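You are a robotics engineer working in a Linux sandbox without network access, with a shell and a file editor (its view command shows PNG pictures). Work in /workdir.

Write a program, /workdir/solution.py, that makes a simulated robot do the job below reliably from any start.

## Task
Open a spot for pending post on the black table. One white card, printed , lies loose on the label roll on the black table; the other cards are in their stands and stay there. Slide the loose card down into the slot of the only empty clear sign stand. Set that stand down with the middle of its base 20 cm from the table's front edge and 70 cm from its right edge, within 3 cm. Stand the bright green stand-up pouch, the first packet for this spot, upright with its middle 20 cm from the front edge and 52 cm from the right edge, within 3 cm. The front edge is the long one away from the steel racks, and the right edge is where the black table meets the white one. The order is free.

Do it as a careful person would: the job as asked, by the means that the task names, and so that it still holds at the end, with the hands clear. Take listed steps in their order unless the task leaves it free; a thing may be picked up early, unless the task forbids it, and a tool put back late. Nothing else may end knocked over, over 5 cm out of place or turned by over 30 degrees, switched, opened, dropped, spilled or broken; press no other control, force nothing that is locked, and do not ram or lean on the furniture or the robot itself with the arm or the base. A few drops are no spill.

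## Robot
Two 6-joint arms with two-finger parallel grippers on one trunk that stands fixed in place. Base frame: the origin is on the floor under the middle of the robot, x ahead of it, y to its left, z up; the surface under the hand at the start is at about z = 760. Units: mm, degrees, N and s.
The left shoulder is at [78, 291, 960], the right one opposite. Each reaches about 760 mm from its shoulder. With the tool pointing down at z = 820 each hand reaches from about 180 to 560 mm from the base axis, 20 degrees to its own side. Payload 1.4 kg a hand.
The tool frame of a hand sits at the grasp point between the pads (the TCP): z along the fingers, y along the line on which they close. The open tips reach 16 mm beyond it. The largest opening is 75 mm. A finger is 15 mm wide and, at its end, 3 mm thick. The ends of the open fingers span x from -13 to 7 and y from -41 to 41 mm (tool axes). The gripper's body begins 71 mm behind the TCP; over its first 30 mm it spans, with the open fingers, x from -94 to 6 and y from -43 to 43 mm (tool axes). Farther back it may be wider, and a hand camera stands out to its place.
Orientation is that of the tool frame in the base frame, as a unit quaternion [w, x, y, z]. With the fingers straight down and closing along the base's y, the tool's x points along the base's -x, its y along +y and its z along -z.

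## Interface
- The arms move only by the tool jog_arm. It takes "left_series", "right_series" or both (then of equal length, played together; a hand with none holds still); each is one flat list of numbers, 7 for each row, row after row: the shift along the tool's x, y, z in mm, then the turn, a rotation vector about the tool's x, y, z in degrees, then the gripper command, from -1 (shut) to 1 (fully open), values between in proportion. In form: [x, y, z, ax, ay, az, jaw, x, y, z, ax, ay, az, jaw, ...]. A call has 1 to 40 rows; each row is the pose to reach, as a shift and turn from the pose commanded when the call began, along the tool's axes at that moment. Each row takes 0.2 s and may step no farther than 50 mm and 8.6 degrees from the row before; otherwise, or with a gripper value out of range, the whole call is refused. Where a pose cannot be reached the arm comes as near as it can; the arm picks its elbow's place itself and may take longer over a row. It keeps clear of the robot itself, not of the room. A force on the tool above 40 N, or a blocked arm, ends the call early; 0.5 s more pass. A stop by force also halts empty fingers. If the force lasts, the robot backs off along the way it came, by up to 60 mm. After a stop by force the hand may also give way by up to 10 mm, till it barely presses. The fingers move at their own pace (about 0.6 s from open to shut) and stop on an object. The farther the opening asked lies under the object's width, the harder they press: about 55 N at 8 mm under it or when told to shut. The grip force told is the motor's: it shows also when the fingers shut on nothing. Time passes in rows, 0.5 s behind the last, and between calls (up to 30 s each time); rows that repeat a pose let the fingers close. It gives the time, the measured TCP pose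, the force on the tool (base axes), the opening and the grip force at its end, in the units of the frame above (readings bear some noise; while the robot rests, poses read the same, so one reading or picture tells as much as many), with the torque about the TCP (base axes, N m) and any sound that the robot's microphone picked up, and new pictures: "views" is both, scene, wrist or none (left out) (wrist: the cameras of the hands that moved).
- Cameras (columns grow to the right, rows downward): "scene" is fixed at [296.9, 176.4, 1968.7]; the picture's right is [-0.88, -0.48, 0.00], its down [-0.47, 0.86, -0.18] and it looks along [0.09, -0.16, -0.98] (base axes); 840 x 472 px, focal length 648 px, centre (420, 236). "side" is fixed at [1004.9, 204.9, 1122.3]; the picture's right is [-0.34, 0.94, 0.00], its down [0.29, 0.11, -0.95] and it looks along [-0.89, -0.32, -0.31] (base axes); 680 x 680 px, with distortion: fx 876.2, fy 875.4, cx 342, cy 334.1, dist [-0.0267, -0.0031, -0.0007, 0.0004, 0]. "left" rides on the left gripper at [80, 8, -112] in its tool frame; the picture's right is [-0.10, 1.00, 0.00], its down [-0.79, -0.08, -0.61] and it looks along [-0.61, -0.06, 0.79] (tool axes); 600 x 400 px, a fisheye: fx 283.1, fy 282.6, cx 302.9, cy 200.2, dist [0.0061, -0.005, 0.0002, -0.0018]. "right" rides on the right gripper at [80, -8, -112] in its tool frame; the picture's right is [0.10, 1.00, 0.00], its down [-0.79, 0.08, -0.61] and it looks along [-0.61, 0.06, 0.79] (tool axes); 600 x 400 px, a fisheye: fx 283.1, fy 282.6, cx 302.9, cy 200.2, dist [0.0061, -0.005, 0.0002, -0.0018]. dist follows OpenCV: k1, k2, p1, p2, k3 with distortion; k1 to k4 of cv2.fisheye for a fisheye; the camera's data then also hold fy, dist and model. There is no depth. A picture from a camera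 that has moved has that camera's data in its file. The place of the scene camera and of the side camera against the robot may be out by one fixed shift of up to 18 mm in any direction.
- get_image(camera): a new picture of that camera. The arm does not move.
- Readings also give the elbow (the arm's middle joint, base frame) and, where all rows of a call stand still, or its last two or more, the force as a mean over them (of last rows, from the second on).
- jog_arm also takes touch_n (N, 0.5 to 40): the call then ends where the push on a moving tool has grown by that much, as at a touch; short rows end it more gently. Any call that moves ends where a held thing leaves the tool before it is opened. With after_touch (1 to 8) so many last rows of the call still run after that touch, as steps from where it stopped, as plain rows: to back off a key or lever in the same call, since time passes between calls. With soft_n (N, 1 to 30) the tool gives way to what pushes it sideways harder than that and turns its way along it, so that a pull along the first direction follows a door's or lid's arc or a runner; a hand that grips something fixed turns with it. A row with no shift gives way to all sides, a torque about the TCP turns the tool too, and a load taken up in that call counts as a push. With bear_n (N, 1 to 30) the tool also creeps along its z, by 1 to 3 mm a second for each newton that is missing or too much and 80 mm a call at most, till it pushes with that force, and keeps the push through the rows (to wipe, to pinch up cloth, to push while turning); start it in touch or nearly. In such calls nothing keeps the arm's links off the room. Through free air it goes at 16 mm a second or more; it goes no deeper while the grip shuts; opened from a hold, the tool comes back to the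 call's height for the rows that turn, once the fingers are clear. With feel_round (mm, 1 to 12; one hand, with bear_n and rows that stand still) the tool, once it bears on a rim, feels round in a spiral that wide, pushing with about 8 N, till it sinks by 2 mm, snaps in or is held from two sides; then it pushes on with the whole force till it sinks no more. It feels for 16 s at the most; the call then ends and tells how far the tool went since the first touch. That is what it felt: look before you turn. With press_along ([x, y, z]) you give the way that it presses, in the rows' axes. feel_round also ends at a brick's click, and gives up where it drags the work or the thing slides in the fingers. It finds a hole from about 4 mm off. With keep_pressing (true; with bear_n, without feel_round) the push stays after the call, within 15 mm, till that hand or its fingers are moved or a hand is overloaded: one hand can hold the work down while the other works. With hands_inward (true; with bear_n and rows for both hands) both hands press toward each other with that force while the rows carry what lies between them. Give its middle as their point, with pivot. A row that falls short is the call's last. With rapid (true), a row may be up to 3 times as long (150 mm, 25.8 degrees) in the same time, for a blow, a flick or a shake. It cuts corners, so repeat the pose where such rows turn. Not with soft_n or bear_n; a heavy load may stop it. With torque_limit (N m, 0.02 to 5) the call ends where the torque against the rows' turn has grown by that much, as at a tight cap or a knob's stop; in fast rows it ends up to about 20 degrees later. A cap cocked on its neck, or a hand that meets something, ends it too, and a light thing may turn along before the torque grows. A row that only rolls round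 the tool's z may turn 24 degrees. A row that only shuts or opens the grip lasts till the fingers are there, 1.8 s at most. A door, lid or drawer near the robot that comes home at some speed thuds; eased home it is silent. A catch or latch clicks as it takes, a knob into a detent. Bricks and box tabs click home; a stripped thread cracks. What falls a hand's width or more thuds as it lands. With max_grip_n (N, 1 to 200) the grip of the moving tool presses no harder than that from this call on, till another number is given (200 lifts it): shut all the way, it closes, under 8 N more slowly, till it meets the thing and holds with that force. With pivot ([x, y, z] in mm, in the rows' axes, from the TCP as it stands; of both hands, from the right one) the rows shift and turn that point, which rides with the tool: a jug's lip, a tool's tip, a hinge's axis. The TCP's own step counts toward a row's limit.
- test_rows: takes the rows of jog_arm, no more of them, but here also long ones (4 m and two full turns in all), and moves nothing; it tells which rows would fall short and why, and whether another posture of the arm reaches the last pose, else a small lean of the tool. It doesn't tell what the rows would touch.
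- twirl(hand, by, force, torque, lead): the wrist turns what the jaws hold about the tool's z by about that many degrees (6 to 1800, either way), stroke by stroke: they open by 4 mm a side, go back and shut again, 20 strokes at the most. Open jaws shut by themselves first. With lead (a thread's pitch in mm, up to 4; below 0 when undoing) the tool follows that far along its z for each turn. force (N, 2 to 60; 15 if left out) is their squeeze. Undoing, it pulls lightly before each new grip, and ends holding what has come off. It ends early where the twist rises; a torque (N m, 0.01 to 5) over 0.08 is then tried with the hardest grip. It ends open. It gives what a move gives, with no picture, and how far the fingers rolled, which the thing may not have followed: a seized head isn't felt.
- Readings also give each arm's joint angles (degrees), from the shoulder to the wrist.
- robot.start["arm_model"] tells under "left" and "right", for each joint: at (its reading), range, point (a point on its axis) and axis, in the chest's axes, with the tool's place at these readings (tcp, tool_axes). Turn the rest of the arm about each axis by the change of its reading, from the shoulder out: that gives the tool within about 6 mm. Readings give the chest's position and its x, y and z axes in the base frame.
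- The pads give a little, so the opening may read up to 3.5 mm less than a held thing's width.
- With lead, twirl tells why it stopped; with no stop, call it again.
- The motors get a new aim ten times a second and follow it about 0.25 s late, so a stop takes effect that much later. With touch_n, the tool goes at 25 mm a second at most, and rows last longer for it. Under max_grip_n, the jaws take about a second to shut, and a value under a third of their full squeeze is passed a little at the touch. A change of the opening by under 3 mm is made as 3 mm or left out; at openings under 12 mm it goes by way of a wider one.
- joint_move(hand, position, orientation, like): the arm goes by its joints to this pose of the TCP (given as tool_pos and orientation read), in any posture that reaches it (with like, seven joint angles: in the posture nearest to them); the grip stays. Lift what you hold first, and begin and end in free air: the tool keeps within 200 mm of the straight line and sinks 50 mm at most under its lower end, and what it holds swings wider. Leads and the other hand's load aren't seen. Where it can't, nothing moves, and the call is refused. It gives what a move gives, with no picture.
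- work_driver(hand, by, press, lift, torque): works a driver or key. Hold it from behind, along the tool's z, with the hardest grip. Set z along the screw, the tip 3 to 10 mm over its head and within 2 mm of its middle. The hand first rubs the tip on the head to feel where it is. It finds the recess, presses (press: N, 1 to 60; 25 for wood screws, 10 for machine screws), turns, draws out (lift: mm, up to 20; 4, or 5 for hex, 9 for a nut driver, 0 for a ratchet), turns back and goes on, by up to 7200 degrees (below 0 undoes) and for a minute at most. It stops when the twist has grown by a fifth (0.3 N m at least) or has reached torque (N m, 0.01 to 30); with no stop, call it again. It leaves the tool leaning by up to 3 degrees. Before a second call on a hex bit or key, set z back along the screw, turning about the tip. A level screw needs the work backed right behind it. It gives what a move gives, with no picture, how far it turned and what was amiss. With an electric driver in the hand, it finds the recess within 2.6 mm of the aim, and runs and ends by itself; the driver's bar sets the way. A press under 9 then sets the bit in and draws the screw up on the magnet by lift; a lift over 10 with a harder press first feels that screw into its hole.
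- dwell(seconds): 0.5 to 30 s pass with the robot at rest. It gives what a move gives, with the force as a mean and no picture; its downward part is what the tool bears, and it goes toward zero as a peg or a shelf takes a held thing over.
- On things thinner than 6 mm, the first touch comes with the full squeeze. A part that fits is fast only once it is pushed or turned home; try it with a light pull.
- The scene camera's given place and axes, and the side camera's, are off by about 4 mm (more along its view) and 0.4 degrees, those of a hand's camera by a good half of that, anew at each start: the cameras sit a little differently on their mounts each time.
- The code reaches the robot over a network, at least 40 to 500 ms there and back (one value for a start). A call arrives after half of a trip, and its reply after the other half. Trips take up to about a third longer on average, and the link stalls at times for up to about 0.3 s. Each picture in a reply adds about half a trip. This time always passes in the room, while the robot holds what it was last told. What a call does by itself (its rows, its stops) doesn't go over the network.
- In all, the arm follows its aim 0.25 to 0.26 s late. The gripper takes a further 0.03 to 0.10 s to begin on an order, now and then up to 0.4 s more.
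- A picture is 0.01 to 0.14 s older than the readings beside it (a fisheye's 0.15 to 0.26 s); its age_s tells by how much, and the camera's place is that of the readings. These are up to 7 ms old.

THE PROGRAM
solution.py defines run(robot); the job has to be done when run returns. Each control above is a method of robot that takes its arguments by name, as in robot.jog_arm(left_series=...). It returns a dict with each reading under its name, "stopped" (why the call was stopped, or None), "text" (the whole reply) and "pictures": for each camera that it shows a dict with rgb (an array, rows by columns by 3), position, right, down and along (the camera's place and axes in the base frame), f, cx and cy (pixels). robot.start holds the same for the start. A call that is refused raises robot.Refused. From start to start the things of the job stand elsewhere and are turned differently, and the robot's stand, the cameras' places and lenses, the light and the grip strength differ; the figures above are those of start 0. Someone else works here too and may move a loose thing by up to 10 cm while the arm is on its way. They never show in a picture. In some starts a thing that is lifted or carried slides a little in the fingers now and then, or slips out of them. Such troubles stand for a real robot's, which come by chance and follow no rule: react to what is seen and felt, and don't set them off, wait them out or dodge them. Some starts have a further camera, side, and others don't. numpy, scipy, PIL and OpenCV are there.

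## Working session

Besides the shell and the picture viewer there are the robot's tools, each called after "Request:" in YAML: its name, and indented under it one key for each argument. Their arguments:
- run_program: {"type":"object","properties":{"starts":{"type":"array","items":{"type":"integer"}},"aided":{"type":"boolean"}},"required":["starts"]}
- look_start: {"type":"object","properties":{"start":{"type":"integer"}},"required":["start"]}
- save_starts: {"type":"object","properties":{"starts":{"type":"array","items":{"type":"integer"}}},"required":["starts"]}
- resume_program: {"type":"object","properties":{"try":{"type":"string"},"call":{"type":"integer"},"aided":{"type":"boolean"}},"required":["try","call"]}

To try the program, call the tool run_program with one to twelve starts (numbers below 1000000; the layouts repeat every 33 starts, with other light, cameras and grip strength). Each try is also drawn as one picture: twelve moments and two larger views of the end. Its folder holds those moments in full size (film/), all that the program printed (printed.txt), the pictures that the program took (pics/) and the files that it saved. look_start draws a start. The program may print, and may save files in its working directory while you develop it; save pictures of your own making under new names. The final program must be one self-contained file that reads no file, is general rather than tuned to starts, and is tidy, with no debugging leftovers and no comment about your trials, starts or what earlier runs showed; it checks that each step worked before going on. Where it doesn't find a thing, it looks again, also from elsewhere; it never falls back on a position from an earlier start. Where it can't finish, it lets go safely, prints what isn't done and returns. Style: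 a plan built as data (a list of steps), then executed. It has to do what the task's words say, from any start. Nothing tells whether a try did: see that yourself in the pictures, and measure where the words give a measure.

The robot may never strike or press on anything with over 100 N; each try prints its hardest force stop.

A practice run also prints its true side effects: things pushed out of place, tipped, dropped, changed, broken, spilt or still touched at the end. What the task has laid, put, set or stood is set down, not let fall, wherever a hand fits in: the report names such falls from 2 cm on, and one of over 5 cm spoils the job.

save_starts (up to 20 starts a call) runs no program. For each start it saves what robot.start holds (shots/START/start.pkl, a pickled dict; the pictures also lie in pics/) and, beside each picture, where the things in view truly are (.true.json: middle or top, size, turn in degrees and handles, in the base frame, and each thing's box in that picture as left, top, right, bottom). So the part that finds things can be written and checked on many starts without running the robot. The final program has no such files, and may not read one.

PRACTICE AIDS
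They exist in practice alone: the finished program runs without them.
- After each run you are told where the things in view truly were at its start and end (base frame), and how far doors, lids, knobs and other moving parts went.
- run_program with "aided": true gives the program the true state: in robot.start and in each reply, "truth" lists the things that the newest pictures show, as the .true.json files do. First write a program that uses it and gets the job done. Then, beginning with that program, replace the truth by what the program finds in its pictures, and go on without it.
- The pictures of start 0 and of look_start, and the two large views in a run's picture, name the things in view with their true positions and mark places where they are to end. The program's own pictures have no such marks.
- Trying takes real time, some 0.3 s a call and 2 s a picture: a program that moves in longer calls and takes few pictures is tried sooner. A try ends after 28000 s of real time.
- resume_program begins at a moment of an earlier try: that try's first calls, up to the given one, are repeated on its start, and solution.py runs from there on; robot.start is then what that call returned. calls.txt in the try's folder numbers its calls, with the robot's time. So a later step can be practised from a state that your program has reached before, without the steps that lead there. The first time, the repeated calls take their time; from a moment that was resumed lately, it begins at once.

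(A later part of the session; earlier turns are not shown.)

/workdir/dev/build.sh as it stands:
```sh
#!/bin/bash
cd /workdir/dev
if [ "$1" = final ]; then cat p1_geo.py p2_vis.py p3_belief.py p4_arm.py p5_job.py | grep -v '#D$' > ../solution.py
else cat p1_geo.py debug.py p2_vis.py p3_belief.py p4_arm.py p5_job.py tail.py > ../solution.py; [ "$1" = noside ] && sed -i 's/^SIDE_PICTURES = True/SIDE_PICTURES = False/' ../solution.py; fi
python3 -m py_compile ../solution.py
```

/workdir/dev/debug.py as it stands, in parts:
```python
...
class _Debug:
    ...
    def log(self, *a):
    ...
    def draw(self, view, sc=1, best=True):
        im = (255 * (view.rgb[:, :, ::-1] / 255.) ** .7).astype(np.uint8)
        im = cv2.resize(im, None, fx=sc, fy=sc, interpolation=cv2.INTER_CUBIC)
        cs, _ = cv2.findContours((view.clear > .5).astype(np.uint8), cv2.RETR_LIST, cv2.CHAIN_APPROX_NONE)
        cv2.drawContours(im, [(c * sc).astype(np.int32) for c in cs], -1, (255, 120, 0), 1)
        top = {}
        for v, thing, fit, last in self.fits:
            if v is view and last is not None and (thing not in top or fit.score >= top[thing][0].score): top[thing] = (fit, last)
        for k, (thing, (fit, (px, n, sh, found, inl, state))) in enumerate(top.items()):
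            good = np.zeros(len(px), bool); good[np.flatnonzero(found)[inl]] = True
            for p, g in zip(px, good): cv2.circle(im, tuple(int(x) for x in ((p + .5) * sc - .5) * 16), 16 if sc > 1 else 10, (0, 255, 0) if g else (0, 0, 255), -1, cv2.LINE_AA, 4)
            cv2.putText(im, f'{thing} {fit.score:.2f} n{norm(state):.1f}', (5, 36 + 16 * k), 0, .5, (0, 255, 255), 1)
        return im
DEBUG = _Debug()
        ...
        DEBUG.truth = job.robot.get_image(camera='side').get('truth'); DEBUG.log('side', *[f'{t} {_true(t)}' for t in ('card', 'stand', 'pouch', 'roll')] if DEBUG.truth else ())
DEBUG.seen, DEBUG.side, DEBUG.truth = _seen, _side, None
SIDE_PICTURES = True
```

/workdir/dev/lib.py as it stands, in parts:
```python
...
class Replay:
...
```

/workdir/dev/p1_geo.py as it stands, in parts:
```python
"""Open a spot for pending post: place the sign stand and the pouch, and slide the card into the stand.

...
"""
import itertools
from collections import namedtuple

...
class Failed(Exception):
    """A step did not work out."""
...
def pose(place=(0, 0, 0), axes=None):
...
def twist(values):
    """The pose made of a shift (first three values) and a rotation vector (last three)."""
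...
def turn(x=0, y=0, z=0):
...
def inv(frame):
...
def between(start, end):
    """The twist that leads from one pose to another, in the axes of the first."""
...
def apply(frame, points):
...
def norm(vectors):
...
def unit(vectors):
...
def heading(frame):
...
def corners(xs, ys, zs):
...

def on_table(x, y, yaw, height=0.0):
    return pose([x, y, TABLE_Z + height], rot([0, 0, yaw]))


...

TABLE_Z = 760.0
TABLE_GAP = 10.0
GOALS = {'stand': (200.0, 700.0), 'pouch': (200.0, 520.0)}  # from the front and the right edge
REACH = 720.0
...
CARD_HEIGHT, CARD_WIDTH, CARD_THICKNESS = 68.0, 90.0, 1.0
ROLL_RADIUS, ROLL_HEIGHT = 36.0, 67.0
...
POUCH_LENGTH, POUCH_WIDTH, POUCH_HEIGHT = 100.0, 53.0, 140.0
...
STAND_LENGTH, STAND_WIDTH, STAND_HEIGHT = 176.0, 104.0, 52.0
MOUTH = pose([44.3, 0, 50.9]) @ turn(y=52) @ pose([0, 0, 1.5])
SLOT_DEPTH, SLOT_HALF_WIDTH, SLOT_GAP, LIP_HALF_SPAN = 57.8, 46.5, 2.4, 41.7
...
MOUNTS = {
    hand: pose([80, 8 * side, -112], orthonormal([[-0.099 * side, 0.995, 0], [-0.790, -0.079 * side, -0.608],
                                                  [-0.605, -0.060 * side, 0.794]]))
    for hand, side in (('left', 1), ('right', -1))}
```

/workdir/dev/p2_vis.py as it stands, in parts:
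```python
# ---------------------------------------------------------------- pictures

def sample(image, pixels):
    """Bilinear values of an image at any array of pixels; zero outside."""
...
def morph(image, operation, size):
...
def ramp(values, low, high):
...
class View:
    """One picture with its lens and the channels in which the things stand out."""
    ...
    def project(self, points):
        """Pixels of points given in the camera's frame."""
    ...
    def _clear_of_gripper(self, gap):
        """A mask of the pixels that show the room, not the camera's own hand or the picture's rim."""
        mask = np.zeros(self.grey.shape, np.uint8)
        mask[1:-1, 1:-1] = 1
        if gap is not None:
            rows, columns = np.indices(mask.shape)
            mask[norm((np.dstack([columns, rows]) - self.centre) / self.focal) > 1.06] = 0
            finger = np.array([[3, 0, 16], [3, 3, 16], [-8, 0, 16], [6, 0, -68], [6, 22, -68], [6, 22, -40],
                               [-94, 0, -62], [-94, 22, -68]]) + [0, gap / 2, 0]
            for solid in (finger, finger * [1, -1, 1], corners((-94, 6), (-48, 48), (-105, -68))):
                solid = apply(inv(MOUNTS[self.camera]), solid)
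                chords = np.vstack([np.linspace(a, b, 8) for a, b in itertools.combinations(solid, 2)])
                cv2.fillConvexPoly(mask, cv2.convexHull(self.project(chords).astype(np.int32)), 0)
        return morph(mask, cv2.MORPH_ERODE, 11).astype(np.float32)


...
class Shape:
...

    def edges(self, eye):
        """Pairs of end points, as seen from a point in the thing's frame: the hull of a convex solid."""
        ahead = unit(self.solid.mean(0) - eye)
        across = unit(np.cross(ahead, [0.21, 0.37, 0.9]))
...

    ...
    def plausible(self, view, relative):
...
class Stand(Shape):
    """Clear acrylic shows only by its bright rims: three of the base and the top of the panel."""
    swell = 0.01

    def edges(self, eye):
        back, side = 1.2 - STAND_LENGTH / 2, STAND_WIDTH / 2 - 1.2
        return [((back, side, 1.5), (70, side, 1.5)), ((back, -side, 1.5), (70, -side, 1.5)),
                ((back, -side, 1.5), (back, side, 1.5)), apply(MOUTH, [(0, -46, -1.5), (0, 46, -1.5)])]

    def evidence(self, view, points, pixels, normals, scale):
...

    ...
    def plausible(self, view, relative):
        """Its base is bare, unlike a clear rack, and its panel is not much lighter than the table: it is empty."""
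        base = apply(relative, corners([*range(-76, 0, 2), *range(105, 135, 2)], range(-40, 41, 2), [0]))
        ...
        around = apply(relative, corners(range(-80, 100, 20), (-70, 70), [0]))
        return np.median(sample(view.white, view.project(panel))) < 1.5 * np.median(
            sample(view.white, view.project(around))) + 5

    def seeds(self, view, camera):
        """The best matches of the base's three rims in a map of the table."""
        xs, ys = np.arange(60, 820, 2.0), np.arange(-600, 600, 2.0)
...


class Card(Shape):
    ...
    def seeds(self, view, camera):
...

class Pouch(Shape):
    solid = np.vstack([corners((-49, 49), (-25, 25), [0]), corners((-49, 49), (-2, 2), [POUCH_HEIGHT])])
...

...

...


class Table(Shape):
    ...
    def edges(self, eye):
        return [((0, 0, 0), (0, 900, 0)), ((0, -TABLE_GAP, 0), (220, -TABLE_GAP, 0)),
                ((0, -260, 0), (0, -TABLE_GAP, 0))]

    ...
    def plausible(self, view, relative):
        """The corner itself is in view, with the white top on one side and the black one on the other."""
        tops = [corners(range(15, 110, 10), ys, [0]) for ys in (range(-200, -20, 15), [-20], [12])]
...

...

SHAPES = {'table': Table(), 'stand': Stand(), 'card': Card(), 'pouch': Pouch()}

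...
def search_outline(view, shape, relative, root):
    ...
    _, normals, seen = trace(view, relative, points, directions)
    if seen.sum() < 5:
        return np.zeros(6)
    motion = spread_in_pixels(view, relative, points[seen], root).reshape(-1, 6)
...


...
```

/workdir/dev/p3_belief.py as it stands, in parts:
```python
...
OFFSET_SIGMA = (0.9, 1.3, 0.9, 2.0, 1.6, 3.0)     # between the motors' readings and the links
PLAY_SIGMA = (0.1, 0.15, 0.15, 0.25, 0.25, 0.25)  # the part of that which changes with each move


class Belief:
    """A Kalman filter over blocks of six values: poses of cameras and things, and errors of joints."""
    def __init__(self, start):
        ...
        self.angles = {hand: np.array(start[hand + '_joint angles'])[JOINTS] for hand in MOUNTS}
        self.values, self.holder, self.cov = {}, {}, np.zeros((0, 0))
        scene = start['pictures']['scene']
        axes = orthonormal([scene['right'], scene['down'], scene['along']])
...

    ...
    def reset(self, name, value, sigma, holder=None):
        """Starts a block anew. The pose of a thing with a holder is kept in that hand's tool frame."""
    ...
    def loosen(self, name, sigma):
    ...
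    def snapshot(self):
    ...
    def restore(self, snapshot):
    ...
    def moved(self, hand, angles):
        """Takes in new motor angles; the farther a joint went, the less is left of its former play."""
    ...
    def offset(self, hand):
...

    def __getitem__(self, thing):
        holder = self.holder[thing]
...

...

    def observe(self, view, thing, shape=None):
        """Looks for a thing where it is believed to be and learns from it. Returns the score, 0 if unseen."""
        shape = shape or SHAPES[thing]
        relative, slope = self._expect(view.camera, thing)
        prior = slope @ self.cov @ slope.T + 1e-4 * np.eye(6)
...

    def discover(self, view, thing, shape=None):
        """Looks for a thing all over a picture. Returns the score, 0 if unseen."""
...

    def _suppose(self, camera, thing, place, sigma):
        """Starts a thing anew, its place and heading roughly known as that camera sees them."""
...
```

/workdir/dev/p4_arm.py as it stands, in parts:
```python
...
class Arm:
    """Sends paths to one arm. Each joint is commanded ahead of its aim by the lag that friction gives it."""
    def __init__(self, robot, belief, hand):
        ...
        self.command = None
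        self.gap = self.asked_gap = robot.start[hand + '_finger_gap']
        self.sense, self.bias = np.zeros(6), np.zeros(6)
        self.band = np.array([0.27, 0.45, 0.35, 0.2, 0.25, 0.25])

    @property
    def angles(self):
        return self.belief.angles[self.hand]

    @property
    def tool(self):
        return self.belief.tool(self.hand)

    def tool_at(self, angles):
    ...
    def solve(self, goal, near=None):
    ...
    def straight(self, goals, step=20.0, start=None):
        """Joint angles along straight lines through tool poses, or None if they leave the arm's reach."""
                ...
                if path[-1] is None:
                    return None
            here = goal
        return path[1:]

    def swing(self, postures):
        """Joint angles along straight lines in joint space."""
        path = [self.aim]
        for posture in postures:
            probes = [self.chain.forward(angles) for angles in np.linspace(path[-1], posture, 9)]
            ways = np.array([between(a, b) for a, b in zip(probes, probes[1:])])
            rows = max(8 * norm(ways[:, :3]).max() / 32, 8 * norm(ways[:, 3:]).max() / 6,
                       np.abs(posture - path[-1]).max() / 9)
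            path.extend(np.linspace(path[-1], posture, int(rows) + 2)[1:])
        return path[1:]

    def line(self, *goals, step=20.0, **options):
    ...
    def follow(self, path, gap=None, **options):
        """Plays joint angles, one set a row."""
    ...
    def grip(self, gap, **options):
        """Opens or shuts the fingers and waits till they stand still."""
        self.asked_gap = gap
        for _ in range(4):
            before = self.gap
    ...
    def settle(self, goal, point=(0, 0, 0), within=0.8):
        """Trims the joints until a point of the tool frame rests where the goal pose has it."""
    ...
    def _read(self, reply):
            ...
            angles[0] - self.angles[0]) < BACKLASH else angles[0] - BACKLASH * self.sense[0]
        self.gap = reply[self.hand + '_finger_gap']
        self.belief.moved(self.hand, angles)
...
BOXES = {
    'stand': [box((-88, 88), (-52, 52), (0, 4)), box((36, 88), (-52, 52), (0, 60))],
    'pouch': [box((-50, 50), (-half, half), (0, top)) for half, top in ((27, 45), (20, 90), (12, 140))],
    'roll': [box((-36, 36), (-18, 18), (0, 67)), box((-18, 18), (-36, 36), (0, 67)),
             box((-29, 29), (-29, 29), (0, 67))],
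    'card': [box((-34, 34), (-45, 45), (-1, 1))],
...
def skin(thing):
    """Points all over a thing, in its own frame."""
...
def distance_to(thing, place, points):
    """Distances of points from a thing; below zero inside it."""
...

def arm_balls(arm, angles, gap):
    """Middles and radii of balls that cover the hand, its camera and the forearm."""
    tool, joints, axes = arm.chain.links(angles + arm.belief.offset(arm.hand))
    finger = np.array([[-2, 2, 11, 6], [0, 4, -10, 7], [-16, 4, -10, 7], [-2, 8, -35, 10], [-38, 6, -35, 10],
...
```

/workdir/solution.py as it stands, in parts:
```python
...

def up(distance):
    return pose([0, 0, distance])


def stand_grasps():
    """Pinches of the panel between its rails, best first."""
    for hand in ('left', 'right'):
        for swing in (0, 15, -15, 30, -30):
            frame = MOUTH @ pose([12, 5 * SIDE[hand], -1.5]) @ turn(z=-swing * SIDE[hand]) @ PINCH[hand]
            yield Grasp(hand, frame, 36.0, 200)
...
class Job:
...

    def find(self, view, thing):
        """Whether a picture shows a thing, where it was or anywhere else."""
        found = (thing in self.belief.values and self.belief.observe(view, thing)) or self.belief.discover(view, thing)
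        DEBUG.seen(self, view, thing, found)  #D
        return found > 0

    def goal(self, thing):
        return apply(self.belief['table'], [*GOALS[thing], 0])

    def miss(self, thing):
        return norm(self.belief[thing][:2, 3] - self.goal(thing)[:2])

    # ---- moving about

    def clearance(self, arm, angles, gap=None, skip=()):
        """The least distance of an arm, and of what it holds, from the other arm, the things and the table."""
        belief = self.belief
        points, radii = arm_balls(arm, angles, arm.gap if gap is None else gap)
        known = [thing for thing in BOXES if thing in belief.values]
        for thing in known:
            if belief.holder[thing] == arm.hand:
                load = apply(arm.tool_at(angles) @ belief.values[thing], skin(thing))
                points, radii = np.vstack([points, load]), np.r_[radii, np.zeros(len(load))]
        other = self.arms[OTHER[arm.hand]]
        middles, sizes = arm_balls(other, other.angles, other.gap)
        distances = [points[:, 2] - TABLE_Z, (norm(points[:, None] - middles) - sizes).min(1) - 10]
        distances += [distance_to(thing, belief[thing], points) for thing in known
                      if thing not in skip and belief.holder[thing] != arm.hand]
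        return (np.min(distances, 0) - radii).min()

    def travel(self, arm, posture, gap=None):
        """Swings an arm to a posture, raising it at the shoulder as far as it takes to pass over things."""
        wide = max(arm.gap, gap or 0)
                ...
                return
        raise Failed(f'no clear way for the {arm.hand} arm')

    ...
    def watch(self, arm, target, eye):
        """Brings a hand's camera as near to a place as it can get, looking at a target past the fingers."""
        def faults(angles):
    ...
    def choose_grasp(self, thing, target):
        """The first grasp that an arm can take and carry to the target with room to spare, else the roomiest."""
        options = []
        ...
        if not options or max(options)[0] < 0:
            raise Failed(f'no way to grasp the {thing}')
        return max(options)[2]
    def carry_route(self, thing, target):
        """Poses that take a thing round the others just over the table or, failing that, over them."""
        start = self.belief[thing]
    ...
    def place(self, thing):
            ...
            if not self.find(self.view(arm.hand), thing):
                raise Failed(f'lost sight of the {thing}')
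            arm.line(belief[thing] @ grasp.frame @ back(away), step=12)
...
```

View /tmp/m.png

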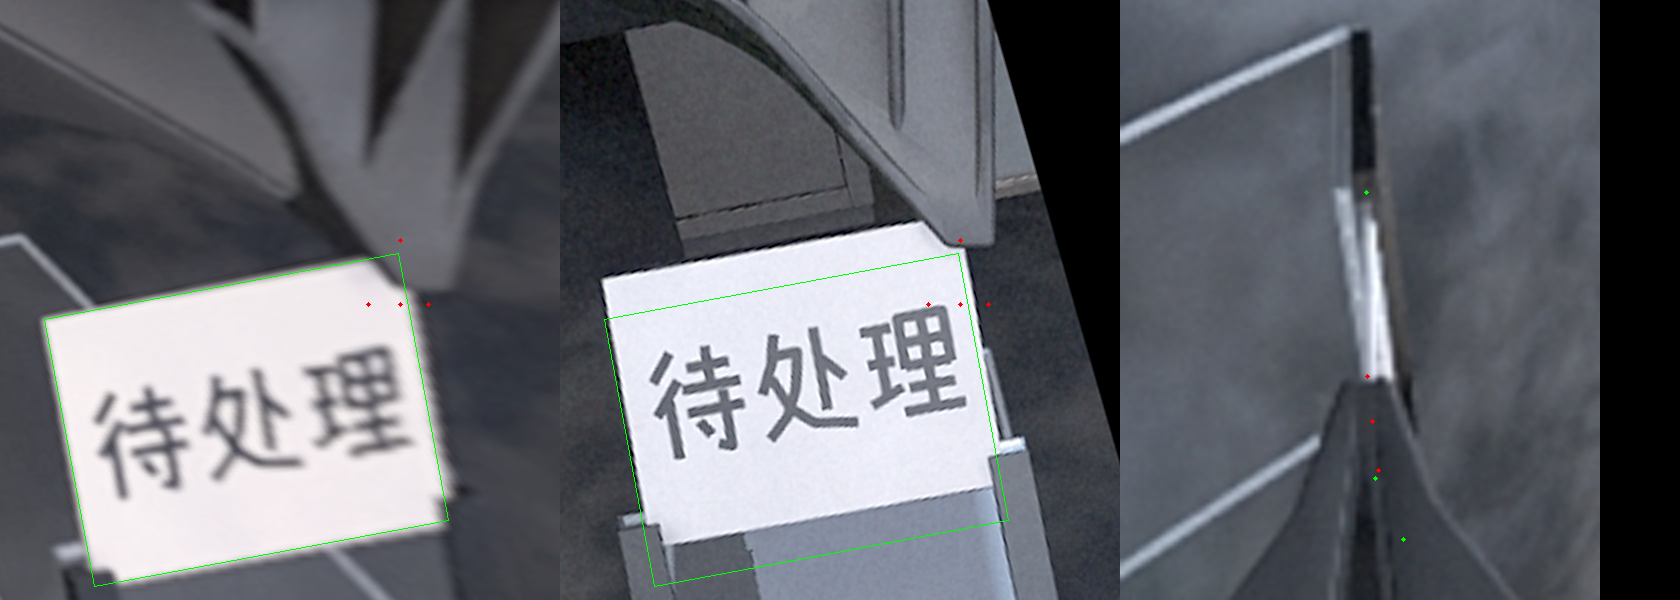

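```bash
cd /workdir/dev
cp -r ../dev /tmp/dev_v1; python3 - <<'E'
s=open('p1_geo.py').read()
s=s.replace("import itertools\n","import copy\nimport itertools\n")
s=s.replace("TABLE_Z = 760.0\nTABLE_GAP = 10.0\n","TABLE_Z, TABLE_THICKNESS, TABLE_GAP = 760.0, 18.0, 10.0\n")
s=s.replace('''def on_table(''','''def up(distance):
    return pose([0, 0, distance])


def back(distance):
    return pose([0, 0, -distance])


def on_table(''')
open('p1_geo.py','w').write(s)

s=open('p2_vis.py').read()
s=s.replace('''                solid = apply(inv(MOUNTS[self.camera]), solid)
                chords = np.vstack([np.linspace(a, b, 8) for a, b in itertools.combinations(solid, 2)])
                cv2.fillConvexPoly(mask, cv2.convexHull(self.project(chords).astype(np.int32)), 0)
        return morph(mask, cv2.MORPH_ERODE, 11).astype(np.float32)
''','''                self._blank(mask, apply(inv(MOUNTS[self.camera]), solid))
        return morph(mask, cv2.MORPH_ERODE, 11).astype(np.float32)

    def _blank(self, mask, solid):
        chords = np.linspace(solid[:, None], solid[None], 6).reshape(-1, 3)
        chords = chords[chords[:, 2] > 1]
        if len(chords):
            cv2.fillConvexPoly(mask, cv2.convexHull(self.project(chords).round().astype(np.int32)), 0)

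    def without(self, solids):
        """The same picture, less what convex solids cover. They are given as points in the camera's frame."""
        mask = np.ones_like(self.clear)
        for solid in solids:
            self._blank(mask, solid)
        view = copy.copy(self)
        view.clear = self.clear * morph(mask, cv2.MORPH_ERODE, 5)
        return view
''')
s=s.replace('''    def edges(self, eye):
        """Pairs of end points''','''    @property
    def opaque(self):
        """The convex parts that hide what lies behind them."""
        return [self.solid]

    def edges(self, eye):
        """Pairs of end points''')
s=s.replace('''the top of the panel."""
    swell = 0.01
''','''the top of the panel."""
    swell = 0.01
    opaque = [apply(MOUTH, corners((2.6, SLOT_DEPTH), (side * LIP_HALF_SPAN, side * STAND_WIDTH / 2), (0, 4.2)))
              for side in (1, -1)]

    def __init__(self, empty):
        self.empty = empty
''')
s=s.replace('''        """Its base is bare, unlike a clear rack, and its panel is not much lighter than the table: it is empty."""''','''        """Its base is bare, unlike a clear rack, and an empty panel is not much lighter than the table."""''')
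s=s.replace('''        return np.median(sample(view.white, view.project(panel))) < 1.5 * np.median(
            sample(view.white, view.project(around))) + 5
''','''        panel, around = (np.median(sample(view.white, view.project(points))) for points in (panel, around))
        return not self.empty or panel < 1.5 * around + 5
''')
s=s.replace('''class Pouch(Shape):''','''class Roll(Shape):
    solid = np.vstack([apply(turn(z=angle), corners([ROLL_RADIUS], [0], (0, ROLL_HEIGHT)))
                       for angle in range(0, 360, 15)])
    spacing = 4.0
    rough = 0.7
    enough = 0.3
    linear = staticmethod(np.exp)

    def channels(self, view, points):
        return [(np.log(view.white), 0.2, np.ones(len(points), bool))]


class Pouch(Shape):''')
s=s.replace('''        return [((0, 0, 0), (0, 900, 0)), ((0, -TABLE_GAP, 0), (220, -TABLE_GAP, 0)),''','''        rim = -TABLE_THICKNESS if eye[0] < 0 else 0
        return [((0, 0, rim), (0, 900, rim)), ((0, -TABLE_GAP, 0), (220, -TABLE_GAP, 0)),''')
i=s.index('        """The corner itself is in view'); j=s.index('    def seeds(self, view, camera):\n        """Corners of white')
s=s[:i]+'''        """All along the joint, and well to the right of it, the white top is lighter than the black one."""
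        tops = [view.project(apply(relative, corners(range(15, 110, 10), ys, [0])))
                for ys in (range(-200, -20, 15), [-20], [12], range(20, 300, 20))]
        white, near_white, *blacks = (sample(view.white, top)[sample(view.clear, top) > 0.99] for top in tops)
        if min(map(len, (white, near_white, *blacks))) < 4:
            return False
        level = 1.3 * max(map(np.median, blacks))
        return np.mean(white > level) > 0.6 and np.mean(near_white > level) > 0.8

'''+s[j:]
s=s.replace("'stand': Stand(), 'card': Card(),","'stand': Stand(empty=True), 'card': Card(), 'roll': Roll(),")
s=s.replace("    if seen.sum() < 5:\n","    if seen.sum() < 4:\n")
s+='''

def lip_cover(view, card, depth):
    """By how many mm the stand's dark lips hide each side of a card that is this deep in the slot."""
    def rows(xs, ys):
        return sample(view.white, view.project(apply(card, corners(xs, ys, [0])))).reshape(len(xs), len(ys))

    rim = CARD_HEIGHT / 2 - depth
    paper = np.percentile(rows(range(-30, 31, 2), range(-36, 37, 2)), 75)
    covers = []
    for side in (1, -1):
        outside, inside = (
            np.percentile(ramp(rows(xs, side * np.arange(36, 49, 0.25)), 0.55 * paper, 0.85 * paper).sum(1) / 4, 75)
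            for xs in (np.linspace(max(rim - 14, 2 - CARD_HEIGHT / 2), rim - 3, 12),
                       np.linspace(rim + 6, CARD_HEIGHT / 2 - 3, 30)))
        covers.append(outside - inside)
    return covers
'''
open('p2_vis.py','w').write(s)

s=open('p3_belief.py').read()
s=s.replace('''        return None


# ---------------------------------------------------------------- what the robot believes''','''        return None

    def balls(self, angles, gap):
        """Middles and radii of balls that cover the hand, its camera and the forearm."""
        tool, joints, _ = self.links(angles)
        finger = np.array([[1, 2, 9, 5], [0, 4, -10, 7], [-16, 4, -10, 7], [-2, 8, -35, 10], [-36, 6, -35, 10],
                           [-6, 11, -60, 13], [-44, 11, -60, 13], [-82, 11, -60, 13]]) + [0, gap / 2, 0, 0]
        body = [[x, y, -82, 16] for x in (-8, -44, -80) for y in (-30, 0, 30)]
        rest = [[-44, 0, -120, 33], [-44, 0, -165, 33], [15, 0, -115, 14], [45, 0, -115, 14], [88, 0, -120, 26]]
        hand = np.vstack([finger, finger * [1, -1, 1, 1], body, rest])
        links = np.vstack([joints[4] + 25 * unit(joints[4] - joints[5]), np.linspace(joints[3], joints[2], 6)])
        return np.vstack([apply(tool, hand[:, :3]), links]), np.r_[hand[:, 3], np.full(len(links), 37.0)]


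# ---------------------------------------------------------------- what the robot believes''')
s=s.replace('''        self.values, self.holder, self.cov = {}, {}, np.zeros((0, 0))
''','''        self.gaps = {hand: start[hand + '_finger_gap'] for hand in MOUNTS}
        self.shapes = dict(SHAPES)
        self.values, self.holder, self.cov = {}, {}, np.zeros((0, 0))
''')
s=s.replace('''    def __getitem__(self, thing):''','''    def balls(self, hand):
        return self.chains[hand].balls(self.angles[hand] + self.offset(hand), self.gaps[hand])

    def __contains__(self, thing):
        return thing in self.values

    def __getitem__(self, thing):''')
s=s.replace('''    def observe(self, view, thing, shape=None):''','''    def _unhidden(self, view, thing):
        """A picture less the parts where arms or other things may hide this thing."""
        solids = [apply(self[other], solid) for other, shape in self.shapes.items()
                  if other in self and other not in (thing, 'table') for solid in shape.opaque]
        ball = unit(corners(*[(-1, 0, 1)] * 3))
        solids += [middle + radius * ball for hand in MOUNTS if hand != view.camera
                   for middle, radius in zip(*self.balls(hand))]
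        to_camera = inv(self.camera(view.camera))
        distance = norm((to_camera @ self[thing])[:3, 3]) + (np.inf if thing == 'table' else 60)
        solids = [apply(to_camera, solid) for solid in solids]
        return view.without([solid for solid in solids if norm(solid.mean(0)) < distance])

    def observe(self, view, thing):''')
s=s.replace('''        shape = shape or SHAPES[thing]
        relative''','''        shape, view = self.shapes[thing], self._unhidden(view, thing)
        relative''')
i=s.index('    def discover('); j=s.index('    def _suppose')
s=s[:i]+'''    def find(self, view, thing):
        """Looks for a thing where it was, then near there, then all over a picture. Returns as observe does."""
        before = self.snapshot()
        top, best = 0.0, before
        for fresh in self._guesses(view, thing):
            score = self.observe(view, thing)
            if score > top + 0.07 and (not fresh or self.shapes[thing].plausible(
                    view, inv(self.camera(view.camera)) @ self[thing])):
                top, best = score, self.snapshot()
            self.restore(before)
            if top > 0.88:
                break
        self.restore(best)
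        return top

    def _guesses(self, view, thing):
        """Sets up one guess at a thing's pose after the other; yields whether it owes nothing to the last pose."""
        held = self.holder.get(thing)
        if thing in self:
            yield False
            for size in (1, 3):
                self.loosen(thing, size * np.array(SLIDES[thing] if held else (3, 3, 0, 0, 0, 2)))
                yield False
        if not held:
            for place, sigma in self.shapes[thing].seeds(view, self.camera(view.camera)):
                self._suppose(view.camera, thing, place, sigma)
                yield True

'''+s[j:]
s=s.replace('''# the part of that which changes with each move
''','''# the part of that which changes with each move
SLIDES = {'stand': (2, 2, 2, 2, 1, 2), 'pouch': (4, 3, 3, 2, 3, 2), 'card': (2, 2, 0, 0, 0, 3)}  # in the fingers
''')
open('p3_belief.py','w').write(s)

s=open('p4_arm.py').read()
s=s[:s.index('\n\ndef arm_balls')]
s=s.replace("        self.gap = self.asked_gap = robot.start[hand + '_finger_gap']\n","        self.asked_gap = self.gap\n")
s=s.replace('''    @property
    def tool(self):''','''    @property
    def gap(self):
        return self.belief.gaps[self.hand]

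    @property
    def tool(self):''')
s=s.replace("        self.gap = reply[self.hand + '_finger_gap']","        self.belief.gaps[self.hand] = reply[self.hand + '_finger_gap']")
s=s.replace('''        self.asked_gap = gap
        for _ in range(4):''','''        self.asked_gap = gap
        for _ in range(4):''')
open('p4_arm.py','w').write(s)

s=open('debug.py').read()
s=s.replace("if v is view and last","if v.rgb is view.rgb and last")
s=s.replace("DEBUG.seen, DEBUG.side,","DEBUG.snaps = {}\nDEBUG.seen, DEBUG.side,")
open('debug.py','w').write(s)
s=open('tail.py').read()
s+="    _pickle.dump(DEBUG.snaps, open('snaps.pkl', 'wb'))\n"
open('tail.py','w').write(s)
E
cat > p5_job.py <<'E'


# ---------------------------------------------------------------- ways to hold the things

FINGERTIP = 12.0
SIDE = {'left': 1, 'right': -1}
OTHER = {'left': 'right', 'right': 'left'}
# Tool axes for pinching a sheet whose x runs away from the hand and whose z is its face, camera outermost.
PINCH = {hand: pose(axes=[[0, 0, 1], [side, 0, 0], [0, side, 0]]) for hand, side in SIDE.items()}

Grasp = namedtuple('Grasp', 'hand frame gap force approach')


def stand_grasps():
    """Pinches of the panel between its rails, best first."""
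    for hand, swing in itertools.product(('left', 'right'), (0, 15, -15, 30, -30)):
        frame = MOUTH @ pose([14, 3 * SIDE[hand], -1.5]) @ turn(z=-swing * SIDE[hand]) @ PINCH[hand]
        yield Grasp(hand, frame, 36.0, 200, 52.0)


def pouch_grasps():
    """Gentle grips across the upper half of the pouch, best first."""
    for hand, lean, flip in itertools.product(('right', 'left'), (10, 25, 40, -5, -20), (0, 180)):
        yield Grasp(hand, up(POUCH_HEIGHT - 50) @ turn(z=flip) @ turn(y=180 - lean), 66.0, 12, 78.0)


GRASPS = {'stand': stand_grasps, 'pouch': pouch_grasps}


# ---------------------------------------------------------------- the job

CARRY_HEIGHT = 25.0
CLOSE_ENOUGH = 16.0  # to a goal; the rest of the tolerance is left for errors of measuring
# Tool places and forward leans of a left hand that looks at the table. The first keeps the scene camera's view free.
LOOKOUTS = [((245, 440, 270), 14), ((330, 470, 330), 5), ((300, 250, 320), 10), ((380, 90, 320), 5)]

# The card goes in by its lower left corner: the corner's place in MOUTH, the card's skew and its twist.
LEADING_CORNER = pose([CARD_HEIGHT / 2, CARD_WIDTH / 2, 0])
Stroke = namedtuple('Stroke', 'depth across height skew twist')
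HOVER = Stroke(-22, 34, 12, 12, 3)
THREADING = [
    [Stroke(-6, 34.5, 7, 12, 3)],                                   # over the open middle of the slot
    [Stroke(9, 34.5, 6, 12, 3), Stroke(9, 34.5, -1.2, 12, 3)],      # corner onto the panel
    [Stroke(9, 46, -1.2, 12, 2)],                                   # along it under the left lip
    [Stroke(9, 46.5, 0.5, 7.5, -1.2), Stroke(11, 46.5, 0.5, 0, -1.2),
     Stroke(24, 45.5, 1, 0, 0)],                                    # the other corner under the right lip
]
SUNK = Stroke(45, 45.3, 1.3, 0, 0)


class Job:
    def __init__(self, robot):
        self.robot = robot
        self.belief = Belief(robot.start)
        self.arms = {hand: Arm(robot, self.belief, hand) for hand in MOUNTS}
        self.seen = set()  # the things that were found since they were last touched
        self.seated = False

    # ---- looking

    def view(self, camera):
        reply = self.robot.get_image(camera=camera)
        DEBUG.truth = reply.get('truth'); DEBUG.snaps[len(self.robot.calls)] = (self.belief.snapshot(), dict(self.belief.angles), dict(self.belief.gaps))  #D
        return View(camera, reply['pictures'][camera], self.belief.gaps.get(camera))

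    def find(self, view, thing):
        score = self.belief.find(view, thing)
        DEBUG.seen(self, view, thing, score)  #D
        if score:
            self.seen.add(thing)
        return score > 0

    def views_around(self):
        """Pictures of the table with the arms out of the way, then from one place after the other."""
        for hand in self.arms:
            self.look_out(hand)
        yield self.view('scene')
        for lookout, hand in itertools.product(LOOKOUTS, ('right', 'left')):
            self.look_out(OTHER[hand])
            self.look_out(hand, lookout)
            yield self.view(hand)

    def locate(self, *things):
        self.seen -= set(things)
        for view in self.views_around():
            missing = [thing for thing in things if thing not in self.seen and not self.find(view, thing)]
            self.refine(view, [thing for thing in ('card', 'pouch', 'table') if thing not in things])
            things = missing
            if not missing:
                return
        raise Failed('could not find the ' + ' or the '.join(things))

    def refine(self, view, things):
        """Learns about cameras and arms from known things. The roll shows only as a rim under the card."""
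        belief = self.belief
        for thing in things:
            if thing in self.seen and not (thing == 'card' and self.seated):
                belief.observe(view, thing)
                DEBUG.seen(self, view, thing, DEBUG.last[2])  #D
        if 'card' in self.seen and not belief.holder['card'] and not self.seated:
            if 'roll' not in belief or norm((belief['roll'] - belief['card'])[:2, 3]) > ROLL_RADIUS:
                belief.reset('roll', on_table(*belief['card'][:2, 3], 0), (14, 14, 0, 0, 0, 0))
            belief.observe(view, 'roll')
            DEBUG.seen(self, view, 'roll', DEBUG.last[2])  #D

    def goal(self, thing):
        x, y, _ = apply(self.belief['table'], [*GOALS[thing], 0])
        return on_table(x, y, heading(self.belief['table']))

    # ---- moving about

    def clearance(self, arm, angles, gap=None, skip=()):
        """The least distance of an arm, and of what it holds, from the other arm, the things and the table."""
        belief = self.belief
        points, radii = arm.chain.balls(angles + belief.offset(arm.hand), arm.gap if gap is None else gap)
        known = [thing for thing in BOXES if thing in belief]
        for thing in known:
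            if belief.holder[thing] == arm.hand:
                load = apply(arm.tool_at(angles) @ belief.values[thing], skin(thing))
                points, radii = np.vstack([points, load]), np.r_[radii, np.zeros(len(load))]
        middles, sizes = belief.balls(OTHER[arm.hand])
        distances = [points[:, 2] - TABLE_Z, (norm(points[:, None] - middles) - sizes).min(1) - 10]
        distances += [distance_to(thing, belief[thing], points) for thing in known
                      if thing not in skip and belief.holder[thing] != arm.hand]
        return (np.min(distances, 0) - radii).min()

    def travel(self, arm, posture, gap=None):
        """Swings an arm to a posture, raising it at the shoulder as far as it takes to pass over things."""
        if posture is None:
            raise Failed(f'the {arm.hand} arm cannot reach that far')
        wide = max(arm.gap, gap or 0)
        need = min(30.0, self.clearance(arm, arm.aim, wide) - 3, self.clearance(arm, posture, wide) - 3)
        raise_by = -np.eye(6)[1]
        for first, last in sorted(itertools.product((0, 10, 20, 32), repeat=2), key=sum):
            stops = [np.maximum(angles + lift * raise_by, arm.chain.low)
                     for angles, lift in ((arm.aim, first), (posture, last)) if lift]
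            path = arm.swing([*stops, posture])
            if all(self.clearance(arm, angles, wide) >= need for angles in path):
                arm.follow(path, gap=gap)
                return
        raise Failed(f'no clear way for the {arm.hand} arm')

    def look_out(self, hand, lookout=LOOKOUTS[0]):
        arm, ((x, y, height), lean) = self.arms[hand], lookout
        posture = arm.solve(on_table(x, y * SIDE[hand], 0, height) @ turn(y=180 - lean), arm.chain.at)
        if posture is None or np.abs(posture - arm.angles).max() > 4 or arm.gap > 25:
            self.travel(arm, posture, gap=15.0)

    def watch(self, arm, target, eye):
        """Brings a hand's camera as near to a place as it can get, looking at a target past the fingers."""
        def faults(angles):
            camera = arm.tool_at(angles) @ MOUNTS[arm.hand]
            bearing = unit(apply(inv(camera), target)) - unit([0, -0.42, 1])
            return np.r_[(camera[:3, 3] - eye) / 25, bearing * [4, 25, 10], (angles - arm.chain.at) / 90,
                         max(0.0, 40 - self.clearance(arm, angles)) / 3]

        starts = [np.array([35, 45, 60, 25, 60, roll], float) for roll in (-90, 0, 90)]
        best = min((least_squares(faults, start, bounds=(arm.chain.low, arm.chain.high), max_nfev=25)
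                    for start in starts), key=lambda result: result.cost)
        DEBUG.log('watch', best.x, best.cost, (arm.tool_at(best.x) @ MOUNTS[arm.hand])[:3, 3] - target)  #D
        self.travel(arm, best.x)

    def withdraw(self, arm, distance):
        """Backs a hand out along its fingers, rising as far as the arm's reach calls for."""
        for share, rise in ((1, 0), (0.7, 0.3), (0.4, 0.6), (0, 1)):
            path = arm.straight([up(rise * distance) @ arm.tool_at(arm.aim) @ back(share * distance)], step=10)
            if path is not None:
                arm.follow(path)
                return

    # ---- the stand and the pouch

    def choose_grasp(self, thing, target):
        """The first grasp that an arm can take and carry to the target with room to spare, else the roomiest."""
        options = []
        for grasp in GRASPS[thing]():
            arm = self.arms[grasp.hand]
            postures = [arm.solve(up(lift) @ place @ grasp.frame @ back(away), arm.chain.at)
                        for place in (self.belief[thing], target)
                        for lift, away in ((-3, -3), (CARRY_HEIGHT + 5, 0), (0, grasp.approach + 25))]
            if all(posture is not None for posture in postures):
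                room = min(self.clearance(arm, posture, grasp.gap, skip=[thing] + ['card'] * self.seated)
                           for posture in postures)
                options.append((min(room, 10), -len(options), grasp))
                if room >= 10:
                    break
        if not options or max(options)[0] < 0:
            raise Failed(f'no way to grasp the {thing}')
        return max(options)[2]

    def carry_route(self, thing, start, target):
        """Poses that take a thing round the others just over the table or, failing that, over them."""
        others = [other for other in BOXES if other != thing and other in self.belief
                  and not (other == 'card' and self.seated)]
        ends = np.array([[*place[:2, 3], heading(place)] for place in (start, target)])
        surface = skin(thing)

        def room(spots):
            points = np.array([apply(on_table(*spot, CARRY_HEIGHT), surface) for spot in spots])
            return np.min([distance_to(other, self.belief[other], points).min() for other in others])

        need = min(18.0, room(ends) - 2)
        routes = [ends]
        for axis, line in itertools.product((0, 1), range(-200, 201, 20)):
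            bends = ends.copy()
            bends[:, axis] = ends[0, axis] + line
            routes.append(np.array([ends[0], *bends, ends[1]]))
        for route in sorted(routes, key=lambda spots: norm(np.diff(spots[:, :2], axis=0)).sum()):
            if room(np.vstack([np.linspace(a, b, 14) for a, b in zip(route, route[1:])])) >= need:
                DEBUG.log('route', need, route.round().tolist())  #D
                return [on_table(*spot, CARRY_HEIGHT) for spot in route]
        DEBUG.log('route over')  #D
        return [on_table(*spot, CARRY_HEIGHT + (POUCH_HEIGHT if thing == 'stand' else ROLL_HEIGHT)) for spot in ends]

    def reach_for(self, thing, target):
        """Brings a hand up to a thing, starting over for as long as the thing turns out to have moved."""
        for _ in range(4):
            grasp = self.choose_grasp(thing, target)
            arm = self.arms[grasp.hand]
            self.look_out(OTHER[arm.hand])
            aimed = self.belief[thing] @ grasp.frame
            self.travel(arm, arm.solve(aimed @ back(grasp.approach + 20), arm.chain.at), gap=grasp.gap)
            for nearer in (True, False):
                if not self.find(self.view(arm.hand), thing):
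                    raise Failed(f'lost sight of the {thing}')
                if norm(between(aimed, self.belief[thing] @ grasp.frame)) > 22:
                    break
                aimed = self.belief[thing] @ grasp.frame
                if not nearer:
                    return grasp
                arm.line(aimed @ back(grasp.approach), step=12)
        raise Failed(f'the {thing} does not stay in place')

    def check_held(self, arm, thing):
        if arm.gap < 1.2 or not self.find(self.view(arm.hand), thing):
            raise Failed(f'the {thing} is not in the hand')

    def place(self, thing):
        belief = self.belief
        grasp = self.reach_for(thing, self.goal(thing))
        arm, start, target = self.arms[grasp.hand], belief[thing], self.goal(thing)
        route = self.carry_route(thing, start, target)
        arm.line(start @ grasp.frame, step=12)
        arm.grip(0.0, max_grip_n=grasp.force)
        belief.reset(thing, inv(arm.tool) @ start, (3, 3, 2, 2, 2, 3), arm.hand)
        arm.line(route[0] @ inv(belief.values[thing]), step=6)
        self.check_held(arm, thing)
        DEBUG.side(self)  #D
        arm.line(*[spot @ inv(belief.values[thing]) for spot in route], step=15)
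        self.check_held(arm, thing)
        self.set_down(thing, target)
        self.find(self.view(arm.hand), thing)
        self.locate('stand', 'pouch')

    def set_down(self, thing, spot):
        belief = self.belief
        arm, grasp = self.arms[belief.holder[thing]], next(GRASPS[thing]())
        if arm.gap >= 1.2:
            arm.line(up(-2) @ spot @ inv(belief.values[thing]), step=5)
        arm.grip(grasp.gap)
        belief.reset(thing, spot, (6, 6, 0, 0, 0, 3))
        self.seen.discard(thing)
        self.withdraw(arm, grasp.approach + 10)

    def is_placed(self, thing):
        DEBUG.log('miss', thing, (self.belief[thing] - self.goal(thing))[:2, 3] if {thing, 'table'} <= self.seen else None)  #D
        return {thing, 'table'} <= self.seen and norm((self.belief[thing] - self.goal(thing))[:3, 3]) < CLOSE_ENOUGH

    # ---- the card

    def take_card(self):
        """The left hand pinches the corner of the card that juts out over the roll."""
        belief, arm = self.belief, self.arms['left']
        self.locate('card')
        flat = pose([-17.5, 41.5, 0]) @ turn(z=-10)
        near = np.array([40, 50, 120, -70, 90, -90.])
        for dip in range(0, 20, 2):
            frame = up(1) @ flat @ turn(y=dip) @ PINCH['left'] @ back(FINGERTIP)
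            if all(arm.solve(up(-3) @ belief['card'] @ frame @ back(away) @ turn(x=-1), near) is not None
                   for away in (0, 30)):
                break
        DEBUG.log('dip', dip)  #D
        self.travel(arm, arm.solve(pose([0, -35, 95]) @ belief['card'] @ frame @ back(25), near), gap=24)
        view = self.view('left')
        if not self.find(view, 'card'):
            raise Failed('lost sight of the card')
        self.refine(view, [])
        arm.line(pose([0, -20, 45]) @ belief['card'] @ frame @ back(45), step=12)
        self.refine(self.view('left'), ['card'])
        arm.line(up(15) @ belief['card'] @ frame @ back(32), belief['card'] @ frame @ back(28), step=8)
        arm.settle(belief['card'] @ frame @ back(28), within=1.5)
        arm.line(belief['card'] @ frame, step=4)
        arm.settle(belief['card'] @ frame)
        DEBUG.side(self)  #D
        arm.grip(0.0, max_grip_n=200)
        belief.reset('card', inv(flat @ PINCH['left'] @ back(FINGERTIP)), (2.5, 2.5, 0.5, 0.5, 0.5, 3), 'left')
        arm.line(up(40) @ arm.tool, step=8)
        DEBUG.side(self)  #D

    def over_slot(self, stroke):
        """The tool's pose that holds the card as a stroke asks."""
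        corner = pose(stroke[:3]) @ turn(x=-stroke.twist) @ turn(z=-stroke.skew)
        return self.belief['stand'] @ MOUTH @ corner @ inv(LEADING_CORNER) @ inv(self.belief.values['card'])

    def card_in_slot(self):
        return between(self.belief['stand'] @ MOUTH, self.belief['card'] @ LEADING_CORNER)

    def look_at_slot(self):
        """Finds stand and card anew, as either gives way at a touch. Returns the picture of the card's face."""
        self.belief.loosen('stand', (1.5, 1.5, 0, 0, 0, 1))
        self.belief.loosen('card', (0.5, 0.5, 0, 0, 0, 0.5))
        edge_on, face_on = self.view('left'), self.view('right')
        if not any([self.find(edge_on, 'stand'), self.find(face_on, 'stand')]):
            raise Failed('lost sight of the stand')
        if not self.find(face_on, 'card'):
            self.seen.discard('card')
            raise Failed('the card is not in the hand')
        DEBUG.log('rel', self.card_in_slot(), 'tip', between(self.belief.values['card'], up(FINGERTIP) @ inv(PINCH['left'])))  #D
        return face_on

    def under_lips(self, view):
        card = inv(self.belief.camera(view.camera)) @ self.belief['card']
        depth = self.card_in_slot()[0]
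        DEBUG.log('cover', depth, np.array(lip_cover(view, card, depth)))  #D
        return depth > 15 and min(lip_cover(view, card, depth)) > 1.0

    def thread_card(self):
        arm = self.arms['left']
        for strokes in THREADING:
            arm.line(*map(self.over_slot, strokes), step=2.5)
            view = self.look_at_slot()
        if not self.under_lips(view):
            DEBUG.side(self)  #D
            raise Failed('the card missed the slot')

    def insert_card(self):
        belief, arm = self.belief, self.arms['left']
        if not belief.holder.get('card'):
            self.take_card()
        self.travel(arm, arm.solve(self.over_slot(HOVER)))
        if self.find(self.view('left'), 'stand') and norm(between(arm.tool, self.over_slot(HOVER))) > 12:
            self.travel(arm, arm.solve(self.over_slot(HOVER)))
        self.watch(self.arms['right'], *apply(belief['stand'], [(34, 0, 60), (95, -90, 220)]))
        self.look_at_slot()
        self.thread_card()
        arm.line(self.over_slot(SUNK), step=2.5)
        if not self.under_lips(self.look_at_slot()):
            raise Failed('the card missed the slot')
        arm.grip(14.0)
        belief.reset('card', belief['stand'] @ MOUTH @ pose([SLOT_DEPTH - CARD_HEIGHT / 2, 0, 1]), (5, 2, 1, 0, 0, 1))
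        self.withdraw(arm, 45)
        view = self.look_at_slot()
        self.seated = self.under_lips(view) and self.card_in_slot()[0] > SLOT_DEPTH - 3.5
        belief.shapes['stand'] = Stand(empty=False)
        self.locate('stand', 'pouch')

    def is_seated(self):
        return self.seated

    # ---- before, between and after the steps

    def survey(self):
        self.locate('card', 'stand', 'pouch')
        for lookout in LOOKOUTS:
            self.look_out('left')
            self.look_out('right', lookout)
            view = self.view('right')
            self.refine(view, ['card', 'pouch'])
            if self.find(view, 'table'):
                self.refine(self.view('scene'), ['table'])
                return
        raise Failed("could not find the table's corner")

    def is_surveyed(self):
        return {'table', 'card', 'stand', 'pouch'} <= self.seen

    def recover(self):
        """Gets the hands clear after a mishap and looks at where things have got to."""
        belief = self.belief
        for thing in GOALS:
            if belief.holder.get(thing):
                self.set_down(thing, on_table(*belief[thing][:2, 3], heading(belief[thing])))
        if belief.holder.get('card'):
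            arm = self.arms['left']
            depth = self.card_in_slot()[0]
            if norm(self.card_in_slot()[:3]) < 100 and depth > HOVER.depth:
                arm.line(pose((HOVER.depth - depth) * (belief['stand'] @ MOUTH)[:3, 0]) @ arm.tool, step=4)
            if 'card' in self.seen:
                return
            arm.grip(24.0)
            belief.reset('card', on_table(*belief['roll'][:2, 3], 0, ROLL_HEIGHT), (9, 9, 0, 0, 0, 9))
        for arm in self.arms.values():
            if self.clearance(arm, arm.angles) < 15:
                self.withdraw(arm, 60)
        self.locate('stand', 'pouch')


Step = namedtuple('Step', 'aim action check arguments tries')

PLAN = [
    Step('find the table and the things', Job.survey, Job.is_surveyed, (), 2),
    Step('set the stand down on its spot', Job.place, Job.is_placed, ('stand',), 4),
    Step('stand the pouch on its spot', Job.place, Job.is_placed, ('pouch',), 4),
    Step('slide the card into the stand', Job.insert_card, Job.is_seated, (), 3),
    Step('set the stand down on its spot', Job.place, Job.is_placed, ('stand',), 2),
    Step('stand the pouch on its spot', Job.place, Job.is_placed, ('pouch',), 2),
]


def attempt(job, action, *arguments):
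    try:
        action(job, *arguments)
        return True
    except (Failed, job.robot.Refused) as trouble:
        print('Trouble:', trouble)
        DEBUG.log('TROUBLE', trouble); DEBUG.side(job)  #D
        return False


def run(robot):
    job, done = Job(robot), {}
    for step in PLAN:
        DEBUG.log('STEP', step.aim)  #D
        for _ in range(step.tries):
            if step.check(job, *step.arguments):
                break
            if not attempt(job, step.action, *step.arguments):
                attempt(job, Job.recover)
        done[step.aim] = step.check(job, *step.arguments)
    missing = [aim for aim, worked in done.items() if not worked]
    print('Not done: ' + '; '.join(missing) if missing else 'Done.')
E
./build.sh
```

```text
(no output)
```

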